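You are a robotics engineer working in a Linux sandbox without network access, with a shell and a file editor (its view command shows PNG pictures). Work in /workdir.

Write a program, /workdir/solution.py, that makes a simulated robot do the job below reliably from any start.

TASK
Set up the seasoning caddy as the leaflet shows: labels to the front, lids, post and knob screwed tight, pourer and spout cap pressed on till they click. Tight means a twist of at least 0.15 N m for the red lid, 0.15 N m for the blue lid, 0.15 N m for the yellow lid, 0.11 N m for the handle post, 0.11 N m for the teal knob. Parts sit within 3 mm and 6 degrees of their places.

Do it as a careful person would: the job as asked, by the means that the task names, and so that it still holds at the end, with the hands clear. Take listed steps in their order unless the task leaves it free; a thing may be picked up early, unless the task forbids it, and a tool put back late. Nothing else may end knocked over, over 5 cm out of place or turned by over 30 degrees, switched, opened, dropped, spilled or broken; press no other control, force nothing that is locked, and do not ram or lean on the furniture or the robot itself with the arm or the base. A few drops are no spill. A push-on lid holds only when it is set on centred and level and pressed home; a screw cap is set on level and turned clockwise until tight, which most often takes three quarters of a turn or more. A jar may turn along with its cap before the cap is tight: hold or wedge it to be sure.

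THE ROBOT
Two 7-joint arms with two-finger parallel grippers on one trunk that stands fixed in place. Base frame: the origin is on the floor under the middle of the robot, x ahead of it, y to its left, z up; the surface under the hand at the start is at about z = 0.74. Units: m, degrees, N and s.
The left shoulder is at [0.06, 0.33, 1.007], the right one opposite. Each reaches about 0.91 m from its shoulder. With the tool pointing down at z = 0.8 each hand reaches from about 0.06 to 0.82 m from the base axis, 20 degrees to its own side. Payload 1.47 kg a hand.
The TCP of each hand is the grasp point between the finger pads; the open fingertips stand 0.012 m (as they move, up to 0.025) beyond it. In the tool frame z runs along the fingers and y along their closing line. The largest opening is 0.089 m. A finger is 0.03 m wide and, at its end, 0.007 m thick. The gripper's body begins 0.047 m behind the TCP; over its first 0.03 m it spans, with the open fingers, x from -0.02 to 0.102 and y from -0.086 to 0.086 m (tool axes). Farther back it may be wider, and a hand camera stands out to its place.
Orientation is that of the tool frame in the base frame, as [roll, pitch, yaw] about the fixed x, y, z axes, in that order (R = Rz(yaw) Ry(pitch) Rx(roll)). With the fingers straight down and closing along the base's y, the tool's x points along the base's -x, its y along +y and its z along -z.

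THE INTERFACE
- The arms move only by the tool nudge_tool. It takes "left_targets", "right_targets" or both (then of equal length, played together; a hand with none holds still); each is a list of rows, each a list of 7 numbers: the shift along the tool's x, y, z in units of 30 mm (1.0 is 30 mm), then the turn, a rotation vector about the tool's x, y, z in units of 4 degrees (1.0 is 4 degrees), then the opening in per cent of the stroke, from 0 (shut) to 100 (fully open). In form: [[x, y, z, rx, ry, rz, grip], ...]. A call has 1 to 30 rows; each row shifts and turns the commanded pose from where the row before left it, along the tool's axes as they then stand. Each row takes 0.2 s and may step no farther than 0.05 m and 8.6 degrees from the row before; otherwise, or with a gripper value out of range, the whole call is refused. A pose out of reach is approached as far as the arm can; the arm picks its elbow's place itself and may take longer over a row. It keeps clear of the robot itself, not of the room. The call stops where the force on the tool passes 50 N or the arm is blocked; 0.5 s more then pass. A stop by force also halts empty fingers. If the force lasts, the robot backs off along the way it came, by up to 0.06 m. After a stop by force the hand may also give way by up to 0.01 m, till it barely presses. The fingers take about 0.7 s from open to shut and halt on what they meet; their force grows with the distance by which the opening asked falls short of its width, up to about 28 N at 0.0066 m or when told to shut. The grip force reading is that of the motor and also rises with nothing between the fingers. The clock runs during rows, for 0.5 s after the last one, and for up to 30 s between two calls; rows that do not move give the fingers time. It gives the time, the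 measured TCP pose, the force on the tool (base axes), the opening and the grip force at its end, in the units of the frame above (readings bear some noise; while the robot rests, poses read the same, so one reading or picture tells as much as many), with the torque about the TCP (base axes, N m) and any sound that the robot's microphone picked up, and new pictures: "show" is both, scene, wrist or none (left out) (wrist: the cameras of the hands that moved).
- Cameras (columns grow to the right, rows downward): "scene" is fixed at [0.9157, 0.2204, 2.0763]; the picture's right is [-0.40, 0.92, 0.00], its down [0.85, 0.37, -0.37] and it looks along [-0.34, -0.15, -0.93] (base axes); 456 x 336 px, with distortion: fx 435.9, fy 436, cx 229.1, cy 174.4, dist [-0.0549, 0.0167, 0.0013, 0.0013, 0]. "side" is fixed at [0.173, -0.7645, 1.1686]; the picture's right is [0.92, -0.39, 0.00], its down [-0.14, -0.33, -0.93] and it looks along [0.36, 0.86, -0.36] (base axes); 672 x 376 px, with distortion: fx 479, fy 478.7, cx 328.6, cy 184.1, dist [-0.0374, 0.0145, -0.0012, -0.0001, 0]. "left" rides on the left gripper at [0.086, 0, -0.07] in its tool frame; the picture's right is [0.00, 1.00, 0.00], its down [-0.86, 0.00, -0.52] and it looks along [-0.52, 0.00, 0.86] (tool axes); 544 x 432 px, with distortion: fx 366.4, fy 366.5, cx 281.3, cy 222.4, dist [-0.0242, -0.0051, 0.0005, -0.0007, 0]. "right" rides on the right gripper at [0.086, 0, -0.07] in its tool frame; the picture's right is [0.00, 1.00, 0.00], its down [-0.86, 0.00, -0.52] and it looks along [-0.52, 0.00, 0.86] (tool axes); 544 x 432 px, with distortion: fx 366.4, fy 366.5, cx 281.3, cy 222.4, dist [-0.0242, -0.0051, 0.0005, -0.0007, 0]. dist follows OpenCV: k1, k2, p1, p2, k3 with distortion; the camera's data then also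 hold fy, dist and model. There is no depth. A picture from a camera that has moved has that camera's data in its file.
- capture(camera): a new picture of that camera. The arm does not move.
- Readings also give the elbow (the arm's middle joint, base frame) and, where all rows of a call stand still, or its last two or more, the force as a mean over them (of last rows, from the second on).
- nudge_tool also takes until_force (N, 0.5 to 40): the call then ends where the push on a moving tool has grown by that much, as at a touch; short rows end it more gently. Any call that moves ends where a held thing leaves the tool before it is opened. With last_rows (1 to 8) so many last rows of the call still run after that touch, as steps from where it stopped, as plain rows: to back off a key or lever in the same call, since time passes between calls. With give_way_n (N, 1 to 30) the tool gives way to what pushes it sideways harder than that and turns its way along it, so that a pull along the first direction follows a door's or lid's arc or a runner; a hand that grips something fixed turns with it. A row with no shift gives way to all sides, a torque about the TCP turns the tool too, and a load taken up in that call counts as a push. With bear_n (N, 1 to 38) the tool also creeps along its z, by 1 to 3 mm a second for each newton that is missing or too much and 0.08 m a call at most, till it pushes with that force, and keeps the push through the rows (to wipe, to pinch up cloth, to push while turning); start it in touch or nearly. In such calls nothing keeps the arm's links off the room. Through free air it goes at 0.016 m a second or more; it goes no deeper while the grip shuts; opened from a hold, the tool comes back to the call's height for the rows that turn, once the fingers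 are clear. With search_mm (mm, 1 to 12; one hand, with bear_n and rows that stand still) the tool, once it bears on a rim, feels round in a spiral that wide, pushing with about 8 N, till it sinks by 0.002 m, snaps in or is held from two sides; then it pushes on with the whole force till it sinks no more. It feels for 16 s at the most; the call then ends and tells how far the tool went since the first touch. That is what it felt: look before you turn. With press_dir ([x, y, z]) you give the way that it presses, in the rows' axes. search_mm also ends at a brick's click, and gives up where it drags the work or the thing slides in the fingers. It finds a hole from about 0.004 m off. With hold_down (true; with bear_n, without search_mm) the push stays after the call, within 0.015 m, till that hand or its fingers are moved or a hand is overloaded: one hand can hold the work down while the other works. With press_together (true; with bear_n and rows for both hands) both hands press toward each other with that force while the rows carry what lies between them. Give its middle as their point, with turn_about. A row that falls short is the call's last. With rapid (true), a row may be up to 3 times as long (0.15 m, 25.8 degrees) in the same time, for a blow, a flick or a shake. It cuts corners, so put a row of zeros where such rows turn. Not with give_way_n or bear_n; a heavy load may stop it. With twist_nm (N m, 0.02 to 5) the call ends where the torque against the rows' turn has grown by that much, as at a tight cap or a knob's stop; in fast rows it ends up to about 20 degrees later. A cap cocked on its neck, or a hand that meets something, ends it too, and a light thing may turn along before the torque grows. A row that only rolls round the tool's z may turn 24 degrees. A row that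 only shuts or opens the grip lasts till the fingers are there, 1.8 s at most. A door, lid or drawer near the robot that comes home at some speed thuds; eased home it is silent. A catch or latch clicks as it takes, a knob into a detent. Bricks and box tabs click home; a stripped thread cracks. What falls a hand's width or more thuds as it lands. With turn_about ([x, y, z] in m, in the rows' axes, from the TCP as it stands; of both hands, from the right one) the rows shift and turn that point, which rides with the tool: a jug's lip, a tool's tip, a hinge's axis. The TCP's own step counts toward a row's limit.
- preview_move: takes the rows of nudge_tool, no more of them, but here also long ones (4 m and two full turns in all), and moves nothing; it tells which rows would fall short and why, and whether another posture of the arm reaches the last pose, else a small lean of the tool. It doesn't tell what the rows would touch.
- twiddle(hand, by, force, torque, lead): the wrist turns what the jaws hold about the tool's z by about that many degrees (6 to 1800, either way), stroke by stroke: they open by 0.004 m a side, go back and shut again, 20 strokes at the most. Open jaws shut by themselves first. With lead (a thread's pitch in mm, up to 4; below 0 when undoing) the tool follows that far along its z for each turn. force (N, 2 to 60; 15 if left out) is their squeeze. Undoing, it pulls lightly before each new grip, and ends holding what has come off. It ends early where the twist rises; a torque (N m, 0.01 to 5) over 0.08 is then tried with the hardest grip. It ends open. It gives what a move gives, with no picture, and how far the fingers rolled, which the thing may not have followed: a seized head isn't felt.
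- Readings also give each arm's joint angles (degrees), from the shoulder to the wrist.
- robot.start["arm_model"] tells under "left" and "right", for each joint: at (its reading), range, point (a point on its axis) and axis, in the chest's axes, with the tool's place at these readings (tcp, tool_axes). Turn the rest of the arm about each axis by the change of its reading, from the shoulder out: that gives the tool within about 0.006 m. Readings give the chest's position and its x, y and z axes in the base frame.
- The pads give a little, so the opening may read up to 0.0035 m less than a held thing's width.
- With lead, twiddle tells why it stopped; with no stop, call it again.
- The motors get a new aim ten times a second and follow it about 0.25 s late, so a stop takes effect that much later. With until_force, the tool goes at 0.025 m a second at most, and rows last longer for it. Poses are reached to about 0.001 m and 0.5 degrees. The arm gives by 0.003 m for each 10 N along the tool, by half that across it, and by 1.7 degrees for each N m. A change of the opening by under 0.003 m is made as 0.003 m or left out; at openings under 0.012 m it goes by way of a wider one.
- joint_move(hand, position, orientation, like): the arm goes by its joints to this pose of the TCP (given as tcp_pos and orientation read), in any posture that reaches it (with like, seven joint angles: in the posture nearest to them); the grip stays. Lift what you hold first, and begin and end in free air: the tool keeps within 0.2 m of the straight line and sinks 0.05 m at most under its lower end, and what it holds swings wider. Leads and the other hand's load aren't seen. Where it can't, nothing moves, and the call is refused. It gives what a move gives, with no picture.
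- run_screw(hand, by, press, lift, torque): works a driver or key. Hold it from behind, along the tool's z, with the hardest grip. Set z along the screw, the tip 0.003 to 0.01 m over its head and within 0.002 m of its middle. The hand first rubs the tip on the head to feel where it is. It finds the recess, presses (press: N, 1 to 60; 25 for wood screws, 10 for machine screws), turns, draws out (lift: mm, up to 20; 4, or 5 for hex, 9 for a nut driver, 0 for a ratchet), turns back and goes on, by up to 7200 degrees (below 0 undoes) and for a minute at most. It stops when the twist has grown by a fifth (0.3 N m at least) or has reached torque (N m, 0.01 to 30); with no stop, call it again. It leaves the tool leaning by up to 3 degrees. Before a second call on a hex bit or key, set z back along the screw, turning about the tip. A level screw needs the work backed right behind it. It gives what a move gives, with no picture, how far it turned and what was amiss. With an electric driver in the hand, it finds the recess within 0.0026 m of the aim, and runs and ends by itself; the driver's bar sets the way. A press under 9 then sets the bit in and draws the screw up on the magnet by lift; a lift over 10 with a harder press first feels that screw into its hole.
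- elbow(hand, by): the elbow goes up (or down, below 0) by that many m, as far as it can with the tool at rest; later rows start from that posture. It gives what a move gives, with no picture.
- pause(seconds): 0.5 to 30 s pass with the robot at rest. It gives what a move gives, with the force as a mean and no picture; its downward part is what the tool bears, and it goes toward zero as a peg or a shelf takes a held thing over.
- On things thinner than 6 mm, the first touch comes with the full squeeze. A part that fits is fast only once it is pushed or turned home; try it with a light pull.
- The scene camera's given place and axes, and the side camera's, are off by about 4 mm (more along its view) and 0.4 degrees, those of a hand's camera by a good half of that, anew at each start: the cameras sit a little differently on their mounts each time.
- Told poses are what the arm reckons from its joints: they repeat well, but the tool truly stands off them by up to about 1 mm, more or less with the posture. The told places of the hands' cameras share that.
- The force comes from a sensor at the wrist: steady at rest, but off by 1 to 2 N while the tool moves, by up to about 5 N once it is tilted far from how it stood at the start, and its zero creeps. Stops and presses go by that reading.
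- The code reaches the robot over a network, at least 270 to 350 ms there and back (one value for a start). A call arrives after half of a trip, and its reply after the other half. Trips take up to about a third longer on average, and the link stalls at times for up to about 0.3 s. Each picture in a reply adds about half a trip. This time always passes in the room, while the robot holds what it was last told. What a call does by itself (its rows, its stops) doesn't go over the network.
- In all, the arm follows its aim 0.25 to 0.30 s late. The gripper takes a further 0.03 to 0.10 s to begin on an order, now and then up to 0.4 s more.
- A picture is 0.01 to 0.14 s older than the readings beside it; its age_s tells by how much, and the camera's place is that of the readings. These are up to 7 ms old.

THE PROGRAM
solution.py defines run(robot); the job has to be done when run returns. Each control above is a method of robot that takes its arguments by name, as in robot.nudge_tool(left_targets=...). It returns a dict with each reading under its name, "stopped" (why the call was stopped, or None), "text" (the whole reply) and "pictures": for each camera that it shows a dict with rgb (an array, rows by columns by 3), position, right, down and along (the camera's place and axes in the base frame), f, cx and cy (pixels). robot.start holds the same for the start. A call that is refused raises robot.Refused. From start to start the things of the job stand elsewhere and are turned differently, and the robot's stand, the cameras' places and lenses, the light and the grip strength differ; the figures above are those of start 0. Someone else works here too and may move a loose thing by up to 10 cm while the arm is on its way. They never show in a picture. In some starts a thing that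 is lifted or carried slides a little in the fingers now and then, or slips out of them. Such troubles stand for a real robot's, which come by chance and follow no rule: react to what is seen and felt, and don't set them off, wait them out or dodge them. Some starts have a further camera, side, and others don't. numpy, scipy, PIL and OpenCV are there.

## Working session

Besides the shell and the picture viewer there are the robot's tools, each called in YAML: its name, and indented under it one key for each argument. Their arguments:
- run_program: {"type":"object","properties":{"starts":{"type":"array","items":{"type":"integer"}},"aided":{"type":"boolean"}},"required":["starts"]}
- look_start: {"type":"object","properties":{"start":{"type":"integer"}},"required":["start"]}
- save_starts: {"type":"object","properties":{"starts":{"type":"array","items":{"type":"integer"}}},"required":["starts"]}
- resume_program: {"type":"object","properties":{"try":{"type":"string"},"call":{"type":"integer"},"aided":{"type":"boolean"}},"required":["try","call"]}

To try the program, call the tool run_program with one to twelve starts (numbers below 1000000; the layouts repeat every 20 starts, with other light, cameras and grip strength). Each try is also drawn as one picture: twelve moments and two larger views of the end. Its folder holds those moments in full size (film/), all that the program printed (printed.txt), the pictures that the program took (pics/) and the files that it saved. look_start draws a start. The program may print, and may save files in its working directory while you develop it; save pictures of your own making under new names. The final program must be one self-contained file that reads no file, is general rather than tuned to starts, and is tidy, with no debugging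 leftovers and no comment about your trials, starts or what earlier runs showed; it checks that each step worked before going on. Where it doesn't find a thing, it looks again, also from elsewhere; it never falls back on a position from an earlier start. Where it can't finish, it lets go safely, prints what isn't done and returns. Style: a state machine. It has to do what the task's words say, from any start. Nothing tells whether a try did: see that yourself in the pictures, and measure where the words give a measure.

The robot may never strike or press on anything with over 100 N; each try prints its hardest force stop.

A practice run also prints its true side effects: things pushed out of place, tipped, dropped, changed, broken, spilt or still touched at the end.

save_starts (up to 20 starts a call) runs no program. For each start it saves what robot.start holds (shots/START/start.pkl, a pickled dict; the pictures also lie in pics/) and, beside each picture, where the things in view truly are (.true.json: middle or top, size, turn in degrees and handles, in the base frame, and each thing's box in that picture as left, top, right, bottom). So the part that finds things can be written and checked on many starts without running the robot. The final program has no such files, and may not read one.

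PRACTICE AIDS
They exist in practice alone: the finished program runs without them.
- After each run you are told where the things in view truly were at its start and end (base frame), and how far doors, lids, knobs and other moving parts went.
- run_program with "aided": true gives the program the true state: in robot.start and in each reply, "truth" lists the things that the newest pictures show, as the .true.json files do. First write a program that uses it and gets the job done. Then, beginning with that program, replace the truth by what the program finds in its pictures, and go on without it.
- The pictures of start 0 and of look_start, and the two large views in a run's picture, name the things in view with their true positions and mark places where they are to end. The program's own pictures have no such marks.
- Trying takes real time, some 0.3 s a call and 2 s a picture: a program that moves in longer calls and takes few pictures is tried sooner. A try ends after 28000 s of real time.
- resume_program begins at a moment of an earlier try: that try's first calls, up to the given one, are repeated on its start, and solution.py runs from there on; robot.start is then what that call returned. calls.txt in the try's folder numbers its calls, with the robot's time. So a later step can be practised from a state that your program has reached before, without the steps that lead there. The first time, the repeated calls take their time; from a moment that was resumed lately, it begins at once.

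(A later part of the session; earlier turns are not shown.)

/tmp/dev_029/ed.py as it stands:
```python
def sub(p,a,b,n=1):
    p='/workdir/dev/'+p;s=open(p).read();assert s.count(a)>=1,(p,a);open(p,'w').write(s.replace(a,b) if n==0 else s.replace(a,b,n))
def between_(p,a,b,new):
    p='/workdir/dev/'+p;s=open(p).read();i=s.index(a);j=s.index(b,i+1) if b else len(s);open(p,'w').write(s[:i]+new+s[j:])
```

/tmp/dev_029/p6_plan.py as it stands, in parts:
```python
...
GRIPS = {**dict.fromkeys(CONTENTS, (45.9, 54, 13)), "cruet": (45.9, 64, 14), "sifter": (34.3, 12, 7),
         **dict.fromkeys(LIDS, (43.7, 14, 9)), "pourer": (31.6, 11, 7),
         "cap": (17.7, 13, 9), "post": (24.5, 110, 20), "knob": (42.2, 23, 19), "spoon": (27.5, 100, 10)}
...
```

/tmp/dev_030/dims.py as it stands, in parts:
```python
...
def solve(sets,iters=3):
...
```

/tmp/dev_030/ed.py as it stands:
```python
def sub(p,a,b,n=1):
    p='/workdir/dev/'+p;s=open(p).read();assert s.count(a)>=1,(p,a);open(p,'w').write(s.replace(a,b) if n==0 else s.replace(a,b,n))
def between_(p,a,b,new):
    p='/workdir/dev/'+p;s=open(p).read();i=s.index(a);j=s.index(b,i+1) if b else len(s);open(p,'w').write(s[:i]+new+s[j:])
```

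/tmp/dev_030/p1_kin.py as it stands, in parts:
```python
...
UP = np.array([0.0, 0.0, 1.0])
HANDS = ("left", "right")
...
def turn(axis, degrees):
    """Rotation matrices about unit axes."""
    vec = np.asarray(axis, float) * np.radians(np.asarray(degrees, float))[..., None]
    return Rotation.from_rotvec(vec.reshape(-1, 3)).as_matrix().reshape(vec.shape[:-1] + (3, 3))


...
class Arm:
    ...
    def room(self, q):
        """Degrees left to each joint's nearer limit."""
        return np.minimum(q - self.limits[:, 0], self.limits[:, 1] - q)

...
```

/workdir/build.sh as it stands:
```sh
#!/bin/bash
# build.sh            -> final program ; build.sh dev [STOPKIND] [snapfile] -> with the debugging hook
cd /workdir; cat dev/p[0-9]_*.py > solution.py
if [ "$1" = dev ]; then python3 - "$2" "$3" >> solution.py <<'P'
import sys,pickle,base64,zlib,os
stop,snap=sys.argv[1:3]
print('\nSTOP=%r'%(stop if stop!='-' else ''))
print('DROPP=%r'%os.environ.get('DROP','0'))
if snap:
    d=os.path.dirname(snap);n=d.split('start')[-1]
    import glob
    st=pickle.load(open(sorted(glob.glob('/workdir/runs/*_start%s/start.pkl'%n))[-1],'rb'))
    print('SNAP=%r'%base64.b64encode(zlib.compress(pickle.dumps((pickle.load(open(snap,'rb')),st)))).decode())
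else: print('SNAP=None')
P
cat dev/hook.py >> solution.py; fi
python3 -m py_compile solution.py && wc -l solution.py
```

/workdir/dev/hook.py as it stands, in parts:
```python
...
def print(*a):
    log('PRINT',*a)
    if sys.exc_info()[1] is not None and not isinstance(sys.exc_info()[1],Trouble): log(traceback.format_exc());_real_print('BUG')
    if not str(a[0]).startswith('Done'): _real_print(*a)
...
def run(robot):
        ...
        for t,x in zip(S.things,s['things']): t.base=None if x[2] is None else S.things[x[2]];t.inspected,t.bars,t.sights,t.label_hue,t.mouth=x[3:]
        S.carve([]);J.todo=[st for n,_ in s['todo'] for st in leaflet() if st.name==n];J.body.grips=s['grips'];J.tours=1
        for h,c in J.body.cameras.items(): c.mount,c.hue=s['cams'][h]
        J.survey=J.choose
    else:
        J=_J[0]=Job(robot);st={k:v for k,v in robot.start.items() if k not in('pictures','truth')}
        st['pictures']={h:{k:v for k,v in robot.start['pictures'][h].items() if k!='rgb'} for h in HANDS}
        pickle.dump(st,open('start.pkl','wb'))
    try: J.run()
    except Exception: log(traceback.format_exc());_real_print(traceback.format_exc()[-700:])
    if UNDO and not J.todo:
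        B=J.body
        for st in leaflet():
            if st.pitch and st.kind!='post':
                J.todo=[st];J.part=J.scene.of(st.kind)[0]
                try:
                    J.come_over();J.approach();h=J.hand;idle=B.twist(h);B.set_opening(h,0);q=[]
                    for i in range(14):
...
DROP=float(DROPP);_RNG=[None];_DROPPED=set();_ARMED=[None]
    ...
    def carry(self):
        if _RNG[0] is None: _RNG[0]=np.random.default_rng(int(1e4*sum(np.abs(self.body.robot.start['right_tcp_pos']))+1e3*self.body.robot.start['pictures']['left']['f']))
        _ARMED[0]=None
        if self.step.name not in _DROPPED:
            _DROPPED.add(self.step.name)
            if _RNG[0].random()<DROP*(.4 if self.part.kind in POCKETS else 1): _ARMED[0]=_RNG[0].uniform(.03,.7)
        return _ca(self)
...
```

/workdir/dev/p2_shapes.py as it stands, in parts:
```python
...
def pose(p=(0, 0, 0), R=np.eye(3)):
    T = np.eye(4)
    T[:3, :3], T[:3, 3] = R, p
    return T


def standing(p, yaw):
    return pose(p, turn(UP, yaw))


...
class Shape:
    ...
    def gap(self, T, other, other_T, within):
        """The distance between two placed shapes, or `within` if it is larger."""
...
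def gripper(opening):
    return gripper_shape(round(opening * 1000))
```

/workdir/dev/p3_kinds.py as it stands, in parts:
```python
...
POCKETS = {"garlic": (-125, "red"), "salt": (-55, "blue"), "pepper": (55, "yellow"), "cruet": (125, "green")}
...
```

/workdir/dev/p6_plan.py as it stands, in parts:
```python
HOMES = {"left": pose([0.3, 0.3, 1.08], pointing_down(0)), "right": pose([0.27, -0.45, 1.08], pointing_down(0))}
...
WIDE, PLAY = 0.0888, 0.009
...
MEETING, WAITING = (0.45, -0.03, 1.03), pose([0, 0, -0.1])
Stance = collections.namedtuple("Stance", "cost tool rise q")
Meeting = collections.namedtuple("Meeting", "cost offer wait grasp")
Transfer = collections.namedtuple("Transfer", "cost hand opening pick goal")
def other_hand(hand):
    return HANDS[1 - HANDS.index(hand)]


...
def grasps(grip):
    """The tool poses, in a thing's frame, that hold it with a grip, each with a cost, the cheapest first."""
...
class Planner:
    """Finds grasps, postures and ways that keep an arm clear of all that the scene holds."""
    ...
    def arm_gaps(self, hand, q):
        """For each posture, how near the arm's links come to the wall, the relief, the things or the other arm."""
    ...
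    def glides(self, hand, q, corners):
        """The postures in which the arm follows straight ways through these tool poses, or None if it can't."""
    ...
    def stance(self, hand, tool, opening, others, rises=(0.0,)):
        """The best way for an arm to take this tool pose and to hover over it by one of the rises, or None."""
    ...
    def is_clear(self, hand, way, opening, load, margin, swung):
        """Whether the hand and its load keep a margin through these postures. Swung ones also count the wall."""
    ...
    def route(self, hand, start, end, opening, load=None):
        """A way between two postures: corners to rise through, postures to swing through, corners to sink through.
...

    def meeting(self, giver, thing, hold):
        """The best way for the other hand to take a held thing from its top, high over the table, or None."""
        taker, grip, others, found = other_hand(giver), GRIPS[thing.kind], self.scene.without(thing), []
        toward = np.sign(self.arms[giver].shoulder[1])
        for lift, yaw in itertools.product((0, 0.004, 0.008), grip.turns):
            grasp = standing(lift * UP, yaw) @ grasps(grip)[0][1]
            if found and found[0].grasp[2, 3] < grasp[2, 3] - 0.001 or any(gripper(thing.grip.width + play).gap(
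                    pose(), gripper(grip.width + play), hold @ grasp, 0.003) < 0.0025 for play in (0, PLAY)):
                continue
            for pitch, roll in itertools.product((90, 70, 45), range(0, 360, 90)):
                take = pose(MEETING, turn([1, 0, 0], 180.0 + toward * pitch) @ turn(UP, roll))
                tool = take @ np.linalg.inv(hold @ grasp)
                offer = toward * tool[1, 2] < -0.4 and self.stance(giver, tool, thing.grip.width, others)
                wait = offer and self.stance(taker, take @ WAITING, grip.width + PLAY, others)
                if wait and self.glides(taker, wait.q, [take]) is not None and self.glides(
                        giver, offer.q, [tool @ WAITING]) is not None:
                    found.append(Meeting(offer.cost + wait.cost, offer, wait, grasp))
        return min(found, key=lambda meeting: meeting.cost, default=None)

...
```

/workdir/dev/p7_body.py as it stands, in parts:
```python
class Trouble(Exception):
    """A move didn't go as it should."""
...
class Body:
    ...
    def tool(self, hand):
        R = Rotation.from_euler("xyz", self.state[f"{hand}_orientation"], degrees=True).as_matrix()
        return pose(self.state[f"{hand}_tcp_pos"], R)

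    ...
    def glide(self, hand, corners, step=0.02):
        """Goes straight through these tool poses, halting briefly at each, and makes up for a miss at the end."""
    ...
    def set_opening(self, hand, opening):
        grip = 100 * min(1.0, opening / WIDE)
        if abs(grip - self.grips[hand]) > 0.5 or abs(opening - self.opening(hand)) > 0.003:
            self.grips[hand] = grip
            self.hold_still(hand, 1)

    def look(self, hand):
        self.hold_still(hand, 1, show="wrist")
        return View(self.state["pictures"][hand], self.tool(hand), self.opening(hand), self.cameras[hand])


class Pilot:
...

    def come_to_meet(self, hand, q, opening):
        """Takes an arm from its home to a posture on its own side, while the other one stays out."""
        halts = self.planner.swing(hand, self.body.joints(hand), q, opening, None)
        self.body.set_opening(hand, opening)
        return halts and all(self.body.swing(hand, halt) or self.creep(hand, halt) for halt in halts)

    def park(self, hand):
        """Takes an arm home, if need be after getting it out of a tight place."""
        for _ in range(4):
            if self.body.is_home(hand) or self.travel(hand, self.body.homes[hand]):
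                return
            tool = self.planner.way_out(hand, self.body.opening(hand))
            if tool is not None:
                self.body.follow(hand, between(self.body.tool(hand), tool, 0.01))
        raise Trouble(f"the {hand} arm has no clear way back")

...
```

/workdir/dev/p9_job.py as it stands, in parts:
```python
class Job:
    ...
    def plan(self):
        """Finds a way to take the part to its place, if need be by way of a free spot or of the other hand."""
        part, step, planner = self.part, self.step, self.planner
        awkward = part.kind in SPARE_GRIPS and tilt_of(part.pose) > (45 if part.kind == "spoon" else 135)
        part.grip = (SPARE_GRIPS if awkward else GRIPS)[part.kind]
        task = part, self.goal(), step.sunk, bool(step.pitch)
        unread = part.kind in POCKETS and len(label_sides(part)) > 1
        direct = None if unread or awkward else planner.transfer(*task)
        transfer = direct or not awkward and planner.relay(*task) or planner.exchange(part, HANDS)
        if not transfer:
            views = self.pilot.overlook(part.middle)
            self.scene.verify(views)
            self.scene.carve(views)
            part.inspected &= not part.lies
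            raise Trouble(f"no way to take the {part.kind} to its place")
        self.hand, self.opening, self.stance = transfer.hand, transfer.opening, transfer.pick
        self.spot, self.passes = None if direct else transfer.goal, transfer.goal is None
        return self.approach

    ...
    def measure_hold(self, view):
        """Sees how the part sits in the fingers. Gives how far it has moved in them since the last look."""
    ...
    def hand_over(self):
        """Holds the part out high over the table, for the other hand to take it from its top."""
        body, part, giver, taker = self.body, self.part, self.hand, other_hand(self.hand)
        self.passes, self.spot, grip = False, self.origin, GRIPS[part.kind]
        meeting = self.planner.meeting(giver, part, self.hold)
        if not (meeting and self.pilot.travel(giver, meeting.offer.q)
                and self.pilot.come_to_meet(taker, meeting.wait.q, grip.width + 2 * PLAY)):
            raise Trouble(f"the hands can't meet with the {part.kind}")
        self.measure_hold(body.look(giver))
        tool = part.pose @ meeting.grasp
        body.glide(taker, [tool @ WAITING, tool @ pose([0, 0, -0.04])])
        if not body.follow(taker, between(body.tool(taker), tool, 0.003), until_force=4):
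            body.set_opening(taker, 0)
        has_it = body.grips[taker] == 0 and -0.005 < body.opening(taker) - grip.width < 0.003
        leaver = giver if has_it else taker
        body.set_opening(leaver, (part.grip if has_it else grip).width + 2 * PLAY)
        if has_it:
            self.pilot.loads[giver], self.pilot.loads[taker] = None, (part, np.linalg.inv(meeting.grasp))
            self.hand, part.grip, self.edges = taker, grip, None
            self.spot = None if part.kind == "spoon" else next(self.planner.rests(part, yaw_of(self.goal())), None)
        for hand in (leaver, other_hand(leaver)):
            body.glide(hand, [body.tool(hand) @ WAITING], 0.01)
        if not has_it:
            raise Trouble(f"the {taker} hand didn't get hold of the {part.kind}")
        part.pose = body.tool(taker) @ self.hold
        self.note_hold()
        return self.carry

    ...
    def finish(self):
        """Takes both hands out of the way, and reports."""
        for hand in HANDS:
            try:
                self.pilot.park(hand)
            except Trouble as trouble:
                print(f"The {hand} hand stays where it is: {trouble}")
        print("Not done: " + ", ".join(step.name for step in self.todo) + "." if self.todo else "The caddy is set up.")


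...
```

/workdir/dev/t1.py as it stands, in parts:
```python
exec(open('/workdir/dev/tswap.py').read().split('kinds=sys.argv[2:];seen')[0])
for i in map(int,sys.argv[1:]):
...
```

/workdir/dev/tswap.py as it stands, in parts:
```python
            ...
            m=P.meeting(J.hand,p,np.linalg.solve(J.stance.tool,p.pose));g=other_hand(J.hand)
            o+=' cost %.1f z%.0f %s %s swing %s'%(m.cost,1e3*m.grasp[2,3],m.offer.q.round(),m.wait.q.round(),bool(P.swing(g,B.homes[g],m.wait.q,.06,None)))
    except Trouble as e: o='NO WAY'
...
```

```bash
cd /workdir; export OMP_NUM_THREADS=1 OPENBLAS_NUM_THREADS=1; cat > /tmp/e.py <<'E'
exec(open('/workdir/dev/ed.py').read())
s=open('/workdir/dev/p6_plan.py').read()
i=s.index('    def meeting(self')
s=s[:i]+'''    def outreach(self, hand, tool, opening, load):
        """The cost of going straight from home to a tool pose, at the last along the fingers; inf if there is no way."""
        way = self.glides(hand, self.body.homes[hand], [tool @ WAITING, tool])
        if way is None or not self.is_clear(hand, way[::2], opening, load, 0.02, True):
            return np.inf
        return (np.sum(np.maximum(1 - self.arms[hand].room(way).min(axis=0) / 25, 0) ** 2) * 3
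                + max(1 - self.arm_gaps(hand, way).min() / 0.06, 0) ** 2 * 4 + np.ptp(way, axis=0).sum() / 400)

    def meeting(self, giver, thing, hold):
        """The best way for the other hand to take a held thing from its top, high over the table, or None."""
        taker, grip = other_hand(giver), GRIPS[thing.kind]
        toward = np.sign(self.arms[giver].shoulder[1])
        for lift in (0, 0.004, 0.008):
            options = [standing(lift * UP, yaw) @ grasps(grip)[0][1] for yaw in grip.turns]
            options = [grasp for grasp in options if all(gripper(thing.grip.width + play).gap(
                pose(), gripper(grip.width + play), hold @ grasp, 0.003) > 0.0025 for play in (0, PLAY))]
            found = []
            for pitch, roll in itertools.product((90, 70, 45), range(0, 360, 90)) if options else ():
                take = pose(MEETING, turn([1, 0, 0], 180.0 + toward * pitch) @ turn(UP, roll))
                cost = self.outreach(taker, take, grip.width + PLAY, None)
                for grasp in options if cost < np.inf else ():
                    offer = take @ np.linalg.inv(hold @ grasp)
                    if toward * offer[1, 2] < -0.4 and offer[2, 2] < 0.1:
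                        found.append(Meeting(cost + self.outreach(giver, offer, thing.grip.width, (thing, hold)),
                                             offer, grasp))
            best = min(found, key=lambda meeting: meeting.cost, default=None)
            if best and best.cost < np.inf:
                return best
        return None

    def exchange(self, thing):
        """A way to take a thing, as it rests, so that it can be handed over, or None."""
        def flatness(option):
            return option[0] / 100 + min((thing.pose @ standing([0, 0, 0], yaw) @ option[1])[2, 2] for yaw in turns)

        turns = thing.grip.turns
        for _, grasp in sorted(grasps(thing.grip), key=flatness):
            picks = [(hand, *pick) for hand in HANDS for pick in self.picks(hand, thing, grasp, turns)[:1]]
            for hand, opening, pick in sorted(picks, key=lambda option: option[2].cost):
                hold = np.linalg.solve(pick.tool, thing.pose)
                meeting = self.meeting(hand, thing, hold)
                if meeting and self.route(hand, pick.q, self.body.homes[hand], thing.grip.width, (thing, hold)):
                    return Transfer(pick.cost + meeting.cost, hand, opening, pick, None)
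        return None
'''
s=s.replace('"cost offer wait grasp"','"cost offer grasp"')
open('/workdir/dev/p6_plan.py','w').write(s)
s=open('/workdir/dev/p7_body.py').read()
i=s.index('    def come_to_meet');j=s.index('    def park(')
open('/workdir/dev/p7_body.py','w').write(s[:i]+s[j:])
s=open('/workdir/dev/p9_job.py').read()
s=s.replace('planner.exchange(part, HANDS)','planner.exchange(part)')
i=s.index('        meeting = self.planner.meeting(giver');j=s.index('        self.measure_hold(body.look(giver))')
s=s[:i]+'''        meeting = self.planner.meeting(giver, part, self.hold)
        if not meeting:
            raise Trouble(f"the hands can't meet with the {part.kind}")
        for hand in (giver, taker):
            self.pilot.park(hand)
        body.glide(giver, [meeting.offer @ WAITING, meeting.offer])
        body.set_opening(taker, grip.width + 2 * PLAY)
'''+s[j:]
s=s.replace('''            body.glide(hand, [body.tool(hand) @ WAITING], 0.01)
''','''            body.glide(hand, [body.tool(hand) @ WAITING], 0.01)
            body.glide(hand, [HOMES[hand]])
''')
open('/workdir/dev/p9_job.py','w').write(s)
s=open('/workdir/dev/tswap.py').read()
i=s.index("            o+=' cost");j=s.index('    except Trouble')
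s=s[:i]+'''            take=m.offer@np.linalg.solve(J.stance.tool,p.pose)@m.grasp
            o+=' cost %.1f z%.0f %s %s'%(m.cost,1e3*m.grasp[2,3],P.glides(J.hand,B.homes[J.hand],[m.offer@WAITING,m.offer])[-1].round(),P.glides(g,B.homes[g],[take@WAITING,take])[-1].round())
'''+s[j:]
open('/workdir/dev/tswap.py','w').write(s)
E
python3 /tmp/e.py; (timeout 560 python3 dev/tswap.py 0 > /tmp/a0 2>&1 & timeout 560 python3 dev/tswap.py 1 > /tmp/a1 2>&1; wait); sort -n /tmp/a0 /tmp/a1
```

```text
2 60 spoon True tilt 90/89 right lean 0 PASS cost 1.6 z115 [  18.  -11.   -3.  132.   53.   58. -103.] [  5.  -5.  25. 123.  56.  51.  87.] 1s
3 61 pepper True tilt 90/90 left lean 45 relay0 2s
4 61 garlic True tilt 90/90 right lean 0 relay90 14s
6 61 post True tilt 90/90 right lean 30 relay0 2s
7 61 post True tilt 90/90 right lean 60 relay0 3s
9 61 knob True tilt 66/66 right lean 46 relay0 3s
10 61 spoon True tilt 90/89 right lean 0 PASS cost 1.7 z119 [  18.  -12.   -2.  132.   52.   58. -102.] [  5.  -5.  25. 123.  56.  51.  87.] 1s
11 61 spoon True tilt 90/89 right lean 0 PASS cost 1.7 z115 [  18.  -11.   -3.  132.   53.   58. -103.] [  5.  -5.  25. 123.  56.  51.  87.] 1s
13 62 blue lid True tilt 90/90 left lean 30 relay0 1s
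14 62 red lid True tilt 180/180 right lean 0 PASS cost 1.6 z29 [ -2.   1.   4. 138.  92.  88. -50.] [ 15.   5.   4. 134. 104.  78.  40.] 1s
16 62 cap True tilt 90/90 right lean 0 relay90 5s
17 62 cap True tilt 90/90 right lean 60 direct 1s
18 62 knob True tilt 180/180 right lean 0 PASS cost 1.6 z28 [ -2.   1.   4. 138.  92.  88. -50.] [ 15.   5.   4. 134. 104.  78.  40.] 1s
19 62 spoon True tilt 90/90 right lean 0 PASS cost 1.6 z115 [-32. -16.  42. 131.  62.  67.  71.] [  5.  -5.  25. 123.  56.  51.  87.] 1s
23 63 knob True tilt 180/180 NO WAY 4s
24 63 spoon True tilt 90/90 right lean 0 PASS cost 1.3 z115 [  18.  -11.   -3.  132.   53.   58. -104.] [  5.  -5.  25. 123.  56.  51.  87.] 1s
25 63 spoon True tilt 108/89 left lean 12 PASS cost 1.4 z115 [ 41.  -9. -14. 120.  29.  58. -76.] [-17.   2.  26. 137.  96.  83.  40.] 1s
26 64 salt True tilt 90/58 left lean 60 relay0 1s
27 64 cruet True tilt 90/90 NO WAY 23s
28 64 salt True tilt 90/90 left lean 60 relay0 0s
29 64 sifter True tilt 180/180 right lean 0 PASS cost 1.1 z34 [-10.   1.  10. 138.  90.  90. -20.] [ 15.   5.   4. 134. 104.  78.  40.] 3s
30 64 blue lid True tilt 90/90 left lean 60 relay0 1s
31 64 pourer True tilt 119/120 NO WAY 14s
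32 64 pourer True tilt 119/119 NO WAY 11s
33 64 pourer True tilt 90/90 NO WAY 21s
38 66 sifter True tilt 180/180 left lean 0 PASS cost 2.5 z34 [ 11.   2.  -1. 137.  98.  83.  40.] [  1.   2.   8. 137.  97.  84. -50.] 2s
39 66 blue lid True tilt 180/180 left lean 0 PASS cost 2.3 z29 [ 12.   3.   0. 136.  99.  82.  40.] [  1.   2.   8. 137.  97.  84. -50.] 1s
40 66 blue lid True tilt 180/180 right lean 0 PASS cost 1.7 z29 [ -2.   1.   4. 138.  92.  88. -50.] [ 15.   5.   4. 134. 104.  78.  40.] 1s
42 66 cap True tilt 90/90 right lean 0 relay90 5s
44 66 spoon True tilt 90/90 right lean 0 PASS cost 1.7 z115 [  18.  -11.   -3.  132.   53.   58. -103.] [  5.  -5.  25. 123.  56.  51.  87.] 1s
46 67 garlic True tilt 90/90 left lean 30 relay0 0s
47 67 sifter True tilt 180/180 right lean 0 PASS cost 1.5 z34 [-10.  -1.  10. 140.  90.  90. -19.] [ 15.   5.   4. 134. 104.  78.  40.] 2s
49 68 garlic True tilt 90/90 NO WAY 14s
55 68 spoon True tilt 108/108 right lean 12 PASS cost 1.2 z115 [  19.  -13.   -8.  132.   55.   62. -107.] [ 12.  -3.  12. 131.  88.  60.  57.] 1s
56 68 spoon True tilt 90/89 NO WAY 0s
57 69 garlic True tilt 90/90 left lean 30 relay0 3s
59 69 cap True tilt 90/90 right lean 60 direct 1s
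60 69 knob True tilt 180/180 right lean 0 PASS cost 1.5 z28 [ -2.   2.   4. 138.  92.  88. -50.] [ 15.   5.   4. 134. 104.  78.  40.] 1s
61 69 spoon True tilt 90/89 right lean 0 PASS cost 1.3 z115 [  18.  -11.   -3.  132.   53.   58. -104.] [  5.  -5.  25. 123.  56.  51.  87.] 1s
62 70 garlic True tilt 90/90 left lean 0 relay90 6s
65 70 pourer True tilt 90/88 left lean 45 direct 1s
66 79 garlic True tilt 90/90 left lean 45 relay0 1s
67 79 sifter True tilt 180/180 left lean 0 PASS cost 1.0 z34 [ 17.   2.  -7. 137.  98.  84.  10.] [  1.   2.   8. 137.  97.  84. -50.] 2s
68 79 sifter True tilt 180/180 left lean 0 PASS cost 1.0 z34 [ 17.   2.  -7. 137.  98.  84.  10.] [  1.   2.   8. 137.  97.  84. -50.] 2s
72 79 knob True tilt 180/180 right lean 0 PASS cost 1.4 z28 [-20.   2.  22. 138.  92.  88.  40.] [ 40.   5. -22. 134. 105.  80. -50.] 1s
73 79 spoon True tilt 90/87 right lean 0 PASS cost 1.3 z115 [-32. -16.  42. 131.  62.  68.  71.] [  5.  -5.  25. 123.  56.  51.  87.] 1s
75 79 spoon True tilt 90/87 left lean 0 PASS cost 1.5 z115 [ 58.  -9. -32. 130.  50.  48. -96.] [-32. -15.  50. 127.  63.  65.  78.] 1s
```

```bash
cd /workdir; export OMP_NUM_THREADS=1 OPENBLAS_NUM_THREADS=1; cat dev/tfind.py dev/tplan.py; (timeout 570 python3 dev/tfind.py 0 1 2 3 4 5 6 7 8 9 > /tmp/a0 2>&1 & timeout 570 python3 dev/tfind.py 10 11 12 13 14 15 16 17 18 19 > /tmp/a1 2>&1; wait); cat /tmp/a0 /tmp/a1 | cut -c1-220
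```

```text
exec(open('/workdir/dev/lib.py').read())
import time
KINDS=list(SHAPES)+['sifter']*2
for s in map(int,sys.argv[1:]):
    V,TH=load_views(s);t0=time.time()
    S=Scene();S.measure_table(V);S.find(V);S.verify(V);F=S.things;t1=time.time();o=[];L=[]
    for t in F:
        _,sc=sight(t.kind,t.pose,V,S.without(t),on_table(.003,6*(t.kind in PERIODS or tilt_of(t.pose)>45)))
        m=min((x for x in TH if x.kind==t.kind),key=lambda x:np.linalg.norm(outward(x.pose,x.shape.middle)-t.middle))
        e=np.linalg.norm(outward(m.pose,m.shape.middle)-t.middle)*1e3
        dy=wrap(yaw_of(t.pose)-yaw_of(m.pose),PERIODS.get(t.kind,1))
        if e>6 or abs(dy)>8*(1+99*(t.kind=='spoon')) or abs(tilt_of(t.pose)-tilt_of(m.pose))>10 or sc<.4: o.append('%s e%.0f dy%.0f sc%.2f'%(t.kind,e,dy,sc))
        if t.kind in POCKETS:
            ks=label_sides(t);k=ks[0];kt=int(round(wrap(yaw_of(m.pose)-yaw_of(t.pose))/90))%4
            L.append((np.delete(t.bars,kt).max(),t.bars[kt] if t.sights[kt]>.4 else 9))
            if t.label_hue.any() and t.kind!='cruet' and max(CONTENTS,key=lambda k:t.label_hue@unit(COLOURS[POCKETS[k][1]][:2]))!=t.kind: o.append('colour %s %s'%(t.kind,t.label_hue))
            if len(ks)>1: o.append(t.kind[0]+str(len(ks))+'?'+'!'*(kt not in ks))
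            elif abs(wrap(yaw_of(t.pose)+90*k-yaw_of(m.pose)))>30: o.append('WRONG LABEL %s %s %s'%(t.kind,'',''))
    S.fill(.28);S.carve(V)
    print(s,len(F),'front %.3f wall %.3f'%(S.front,S.wall),'bare %.2f lab %.2f'%(max(l[0] for l in L),min(l[1] for l in L)),o,flush=True)
    pickle.dump((S.front,S.wall,S.relief,[(t.kind,t.pose) for t in F]),open(f'/workdir/data/scene{s}.pkl','wb'))
exec(open('/workdir/dev/lib.py').read())
import time
class FB:
    def __init__(s,st):
        s.arms={h:Arm(st,h) for h in HANDS};s.q={h:Body.home_joints(s,h) for h in HANDS};s.homes=dict(s.q)
    def joints(s,h): return s.q[h]
    def is_home(s,h): return True
def load(s):
    d,T=survey(s);S=Scene();S.front,S.wall,S.relief,F=pickle.load(open(f'/workdir/data/scene{s}.pkl','rb'))
    S.wall+=.011;S.things=[Thing(t.kind,t.pose@standing([0,0,0],90*(tilt_of(t.pose)>45))) for t in true_things(T)];S.carve([])
    B=FB(d[0][2]);return S,B,Planner(B,S)
def desc(tr,thing):
    return '%s%.0f%s'%(tr.hand[0],math.degrees(math.acos(min(1,-tr.pick.tool[2,2]))),'/%.0f'%tr.cost if tr.cost>7 else '')
if __name__=='__main__':
  for s in map(int,sys.argv[1:]):
    S,B,P=load(s);o=[];t0=time.time();todo=leaflet()
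    while todo:
        st,th=min(((st,t) for st in todo if st.number==todo[0].number for t in S.of(st.kind) if not t.base),key=lambda p:np.linalg.norm(p[1].middle-(S.of(p[0].base)[0].pose@p[0].place)[:3,3]))
        todo.remove(st);goal=S.of(st.base)[0].pose@st.place
        tr=P.transfer(th,goal,st.sunk,bool(st.pitch));txt=''
        if not tr:
            tr=P.relay(th,goal,st.sunk,bool(st.pitch))
            if tr:
                txt=desc(tr,th)+'>';th.pose=tr.goal;tr=P.transfer(th,goal,st.sunk,bool(st.pitch))
        if tr:
            r=P.route(tr.hand,B.homes[tr.hand],tr.pick.q,tr.opening)
            if txt or not r or len(desc(tr,th))>2: o.append(st.kind[:3]+':'+txt+desc(tr,th)+('' if r else ' NOROUTE'))
        else: o.append(st.kind+':FAIL')
        th.pose=goal;th.base=S.of(st.base)[0]
    print(s,'%.0fs'%(time.time()-t0),' '.join(o),flush=True)
0 16 front 0.347 wall 0.498 bare 0.03 lab 0.71 []
1 16 front 0.245 wall 0.498 bare 0.05 lab 0.46 ['s3?', 'p2?', 'cruet e1 dy-0 sc0.35', 'c3?']
2 16 front 0.345 wall 0.500 bare 0.02 lab 0.36 ['p2?', 'cruet e1 dy-6 sc0.40', 'c3?']
3 16 front 0.247 wall 0.546 bare 0.04 lab 0.58 ['s2?', 'g3?']
4 16 front 0.297 wall 0.548 bare 0.02 lab 0.25 ['s2?']
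5 16 front 0.347 wall 0.598 bare 0.02 lab 0.63 []
6 16 front 0.345 wall 0.498 bare 0.02 lab 0.71 ['s2?', 'c3?']
7 16 front 0.297 wall 0.498 bare 0.03 lab 9.00 ['s3?', 'g3?', 'p2?']
8 16 front 0.197 wall 0.550 bare 0.01 lab 0.89 ['g3?', 's3?', 'p2?', 'cruet e1 dy0 sc0.40']
9 16 front 0.195 wall 0.546 bare 0.03 lab 9.00 ['s3?', 'g3?', 'p2?', 'c2?']
10 16 front 0.197 wall 0.498 bare 0.02 lab 0.47 ['p2?', 'c2?']
11 16 front 0.197 wall 0.550 bare 0.04 lab 0.37 ['g2?', 'cruet e0 dy0 sc0.38', 'c2?']
12 16 front 0.247 wall 0.548 bare 0.02 lab 0.29 ['p2?', 'g3?']
13 16 front 0.197 wall 0.548 bare 0.01 lab 0.33 ['cruet e2 dy-1 sc0.36']
14 16 front 0.195 wall 0.548 bare 0.04 lab 0.44 ['cap e3 dy0 sc0.49', 'p2?', 'c3?']
15 16 front 0.245 wall 0.498 bare 0.03 lab 9.00 ['g2?', 's2?', 'spoon e0 dy123 sc0.33']
16 16 front 0.195 wall 0.498 bare 0.02 lab 0.41 ['p3?', 'cruet e1 dy0 sc0.39', 'c2?']
17 16 front 0.347 wall 0.498 bare 0.02 lab 0.56 ['p2?', 'cap e2 dy0 sc0.43', 's3?', 'sifter e1 dy0 sc0.39']
18 16 front 0.297 wall 0.600 bare 0.04 lab 0.51 ['p3?', 'c3?']
19 16 front 0.195 wall 0.598 bare 0.07 lab 0.51 ['s2?', 'c2?']
```

```bash
cd /workdir; export OMP_NUM_THREADS=1 OPENBLAS_NUM_THREADS=1; (timeout 570 python3 dev/tplan.py 0 1 2 3 4 5 6 7 8 9 > /tmp/a0 2>&1 & timeout 570 python3 dev/tplan.py 10 11 12 13 14 15 16 17 18 19 > /tmp/a1 2>&1; wait); cat /tmp/a0 /tmp/a1 | cut -c1-220
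```

```text
0 12s cru:l10 cap:r10 spo:r10
1 14s 
2 16s cru:l30 pep:l20 cap:r0/9>r60/8 spo:r10
3 10s 
4 15s spo:l10/7
5 13s sif:r10 pos:r0>l0 spo:r10
6 10s cru:l10 pos:r0>l0 kno:r0>l0 spo:r10
7 14s sal:l10 sif:r10
8 18s sif:r20
9 22s gar:l20 pep:l10 sif:l10 cap:r60/8
10 14s sal:l10
11 15s pep:l10 sif:l10 cap:r60/8
12 19s gar:l20 sif:l10 cap:r45/12 spo:r10
13 18s gar:l20
14 15s gar:l45/7 cru:l10 cap:r60/8
15 13s spo:r10
16 18s sal:l10
17 11s cru:l20 sal:l45/12 cap:r60/7 kno:r0>l0
18 15s cap:l60/9 spo:r10
19 12s sal:l30 spo:r10
```

```bash
cd /workdir; cat > /tmp/e.py <<'E'
exec(open('/workdir/dev/ed.py').read())
s=open('/workdir/build.sh').read()
s=s.replace("print('DROPP=%r'%os.environ.get('DROP','0'))","print('DROPP=%r'%os.environ.get('DROP','0'));print('ONLY=%r'%os.environ.get('ONLY',''));print('FALL=%r'%os.environ.get('FALL',''))")
open('/workdir/build.sh','w').write(s)
s=open('/workdir/dev/hook.py').read()
s=s.replace("    try: J.run()\n","    if ONLY: J.todo=[s for s in J.todo if s.kind in ONLY.split(',') and (s.base=='caddy' or s.base in ONLY.split(','))]\n    try: J.run()\n")
s=s.replace("if _RNG[0].random()<DROP*(.4 if self.part.kind in POCKETS else 1)","if _RNG[0].random()<DROP*(self.part.kind in FALL.split(',') if FALL else .4 if self.part.kind in POCKETS else 1)")
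open('/workdir/dev/hook.py','w').write(s)
E
python3 /tmp/e.py
DROP=1 ONLY="garlic,sifter,red lid,post,knob,spoon" FALL="sifter,red lid,knob,spoon" ./build.sh dev
```

```text
2424 solution.py
```

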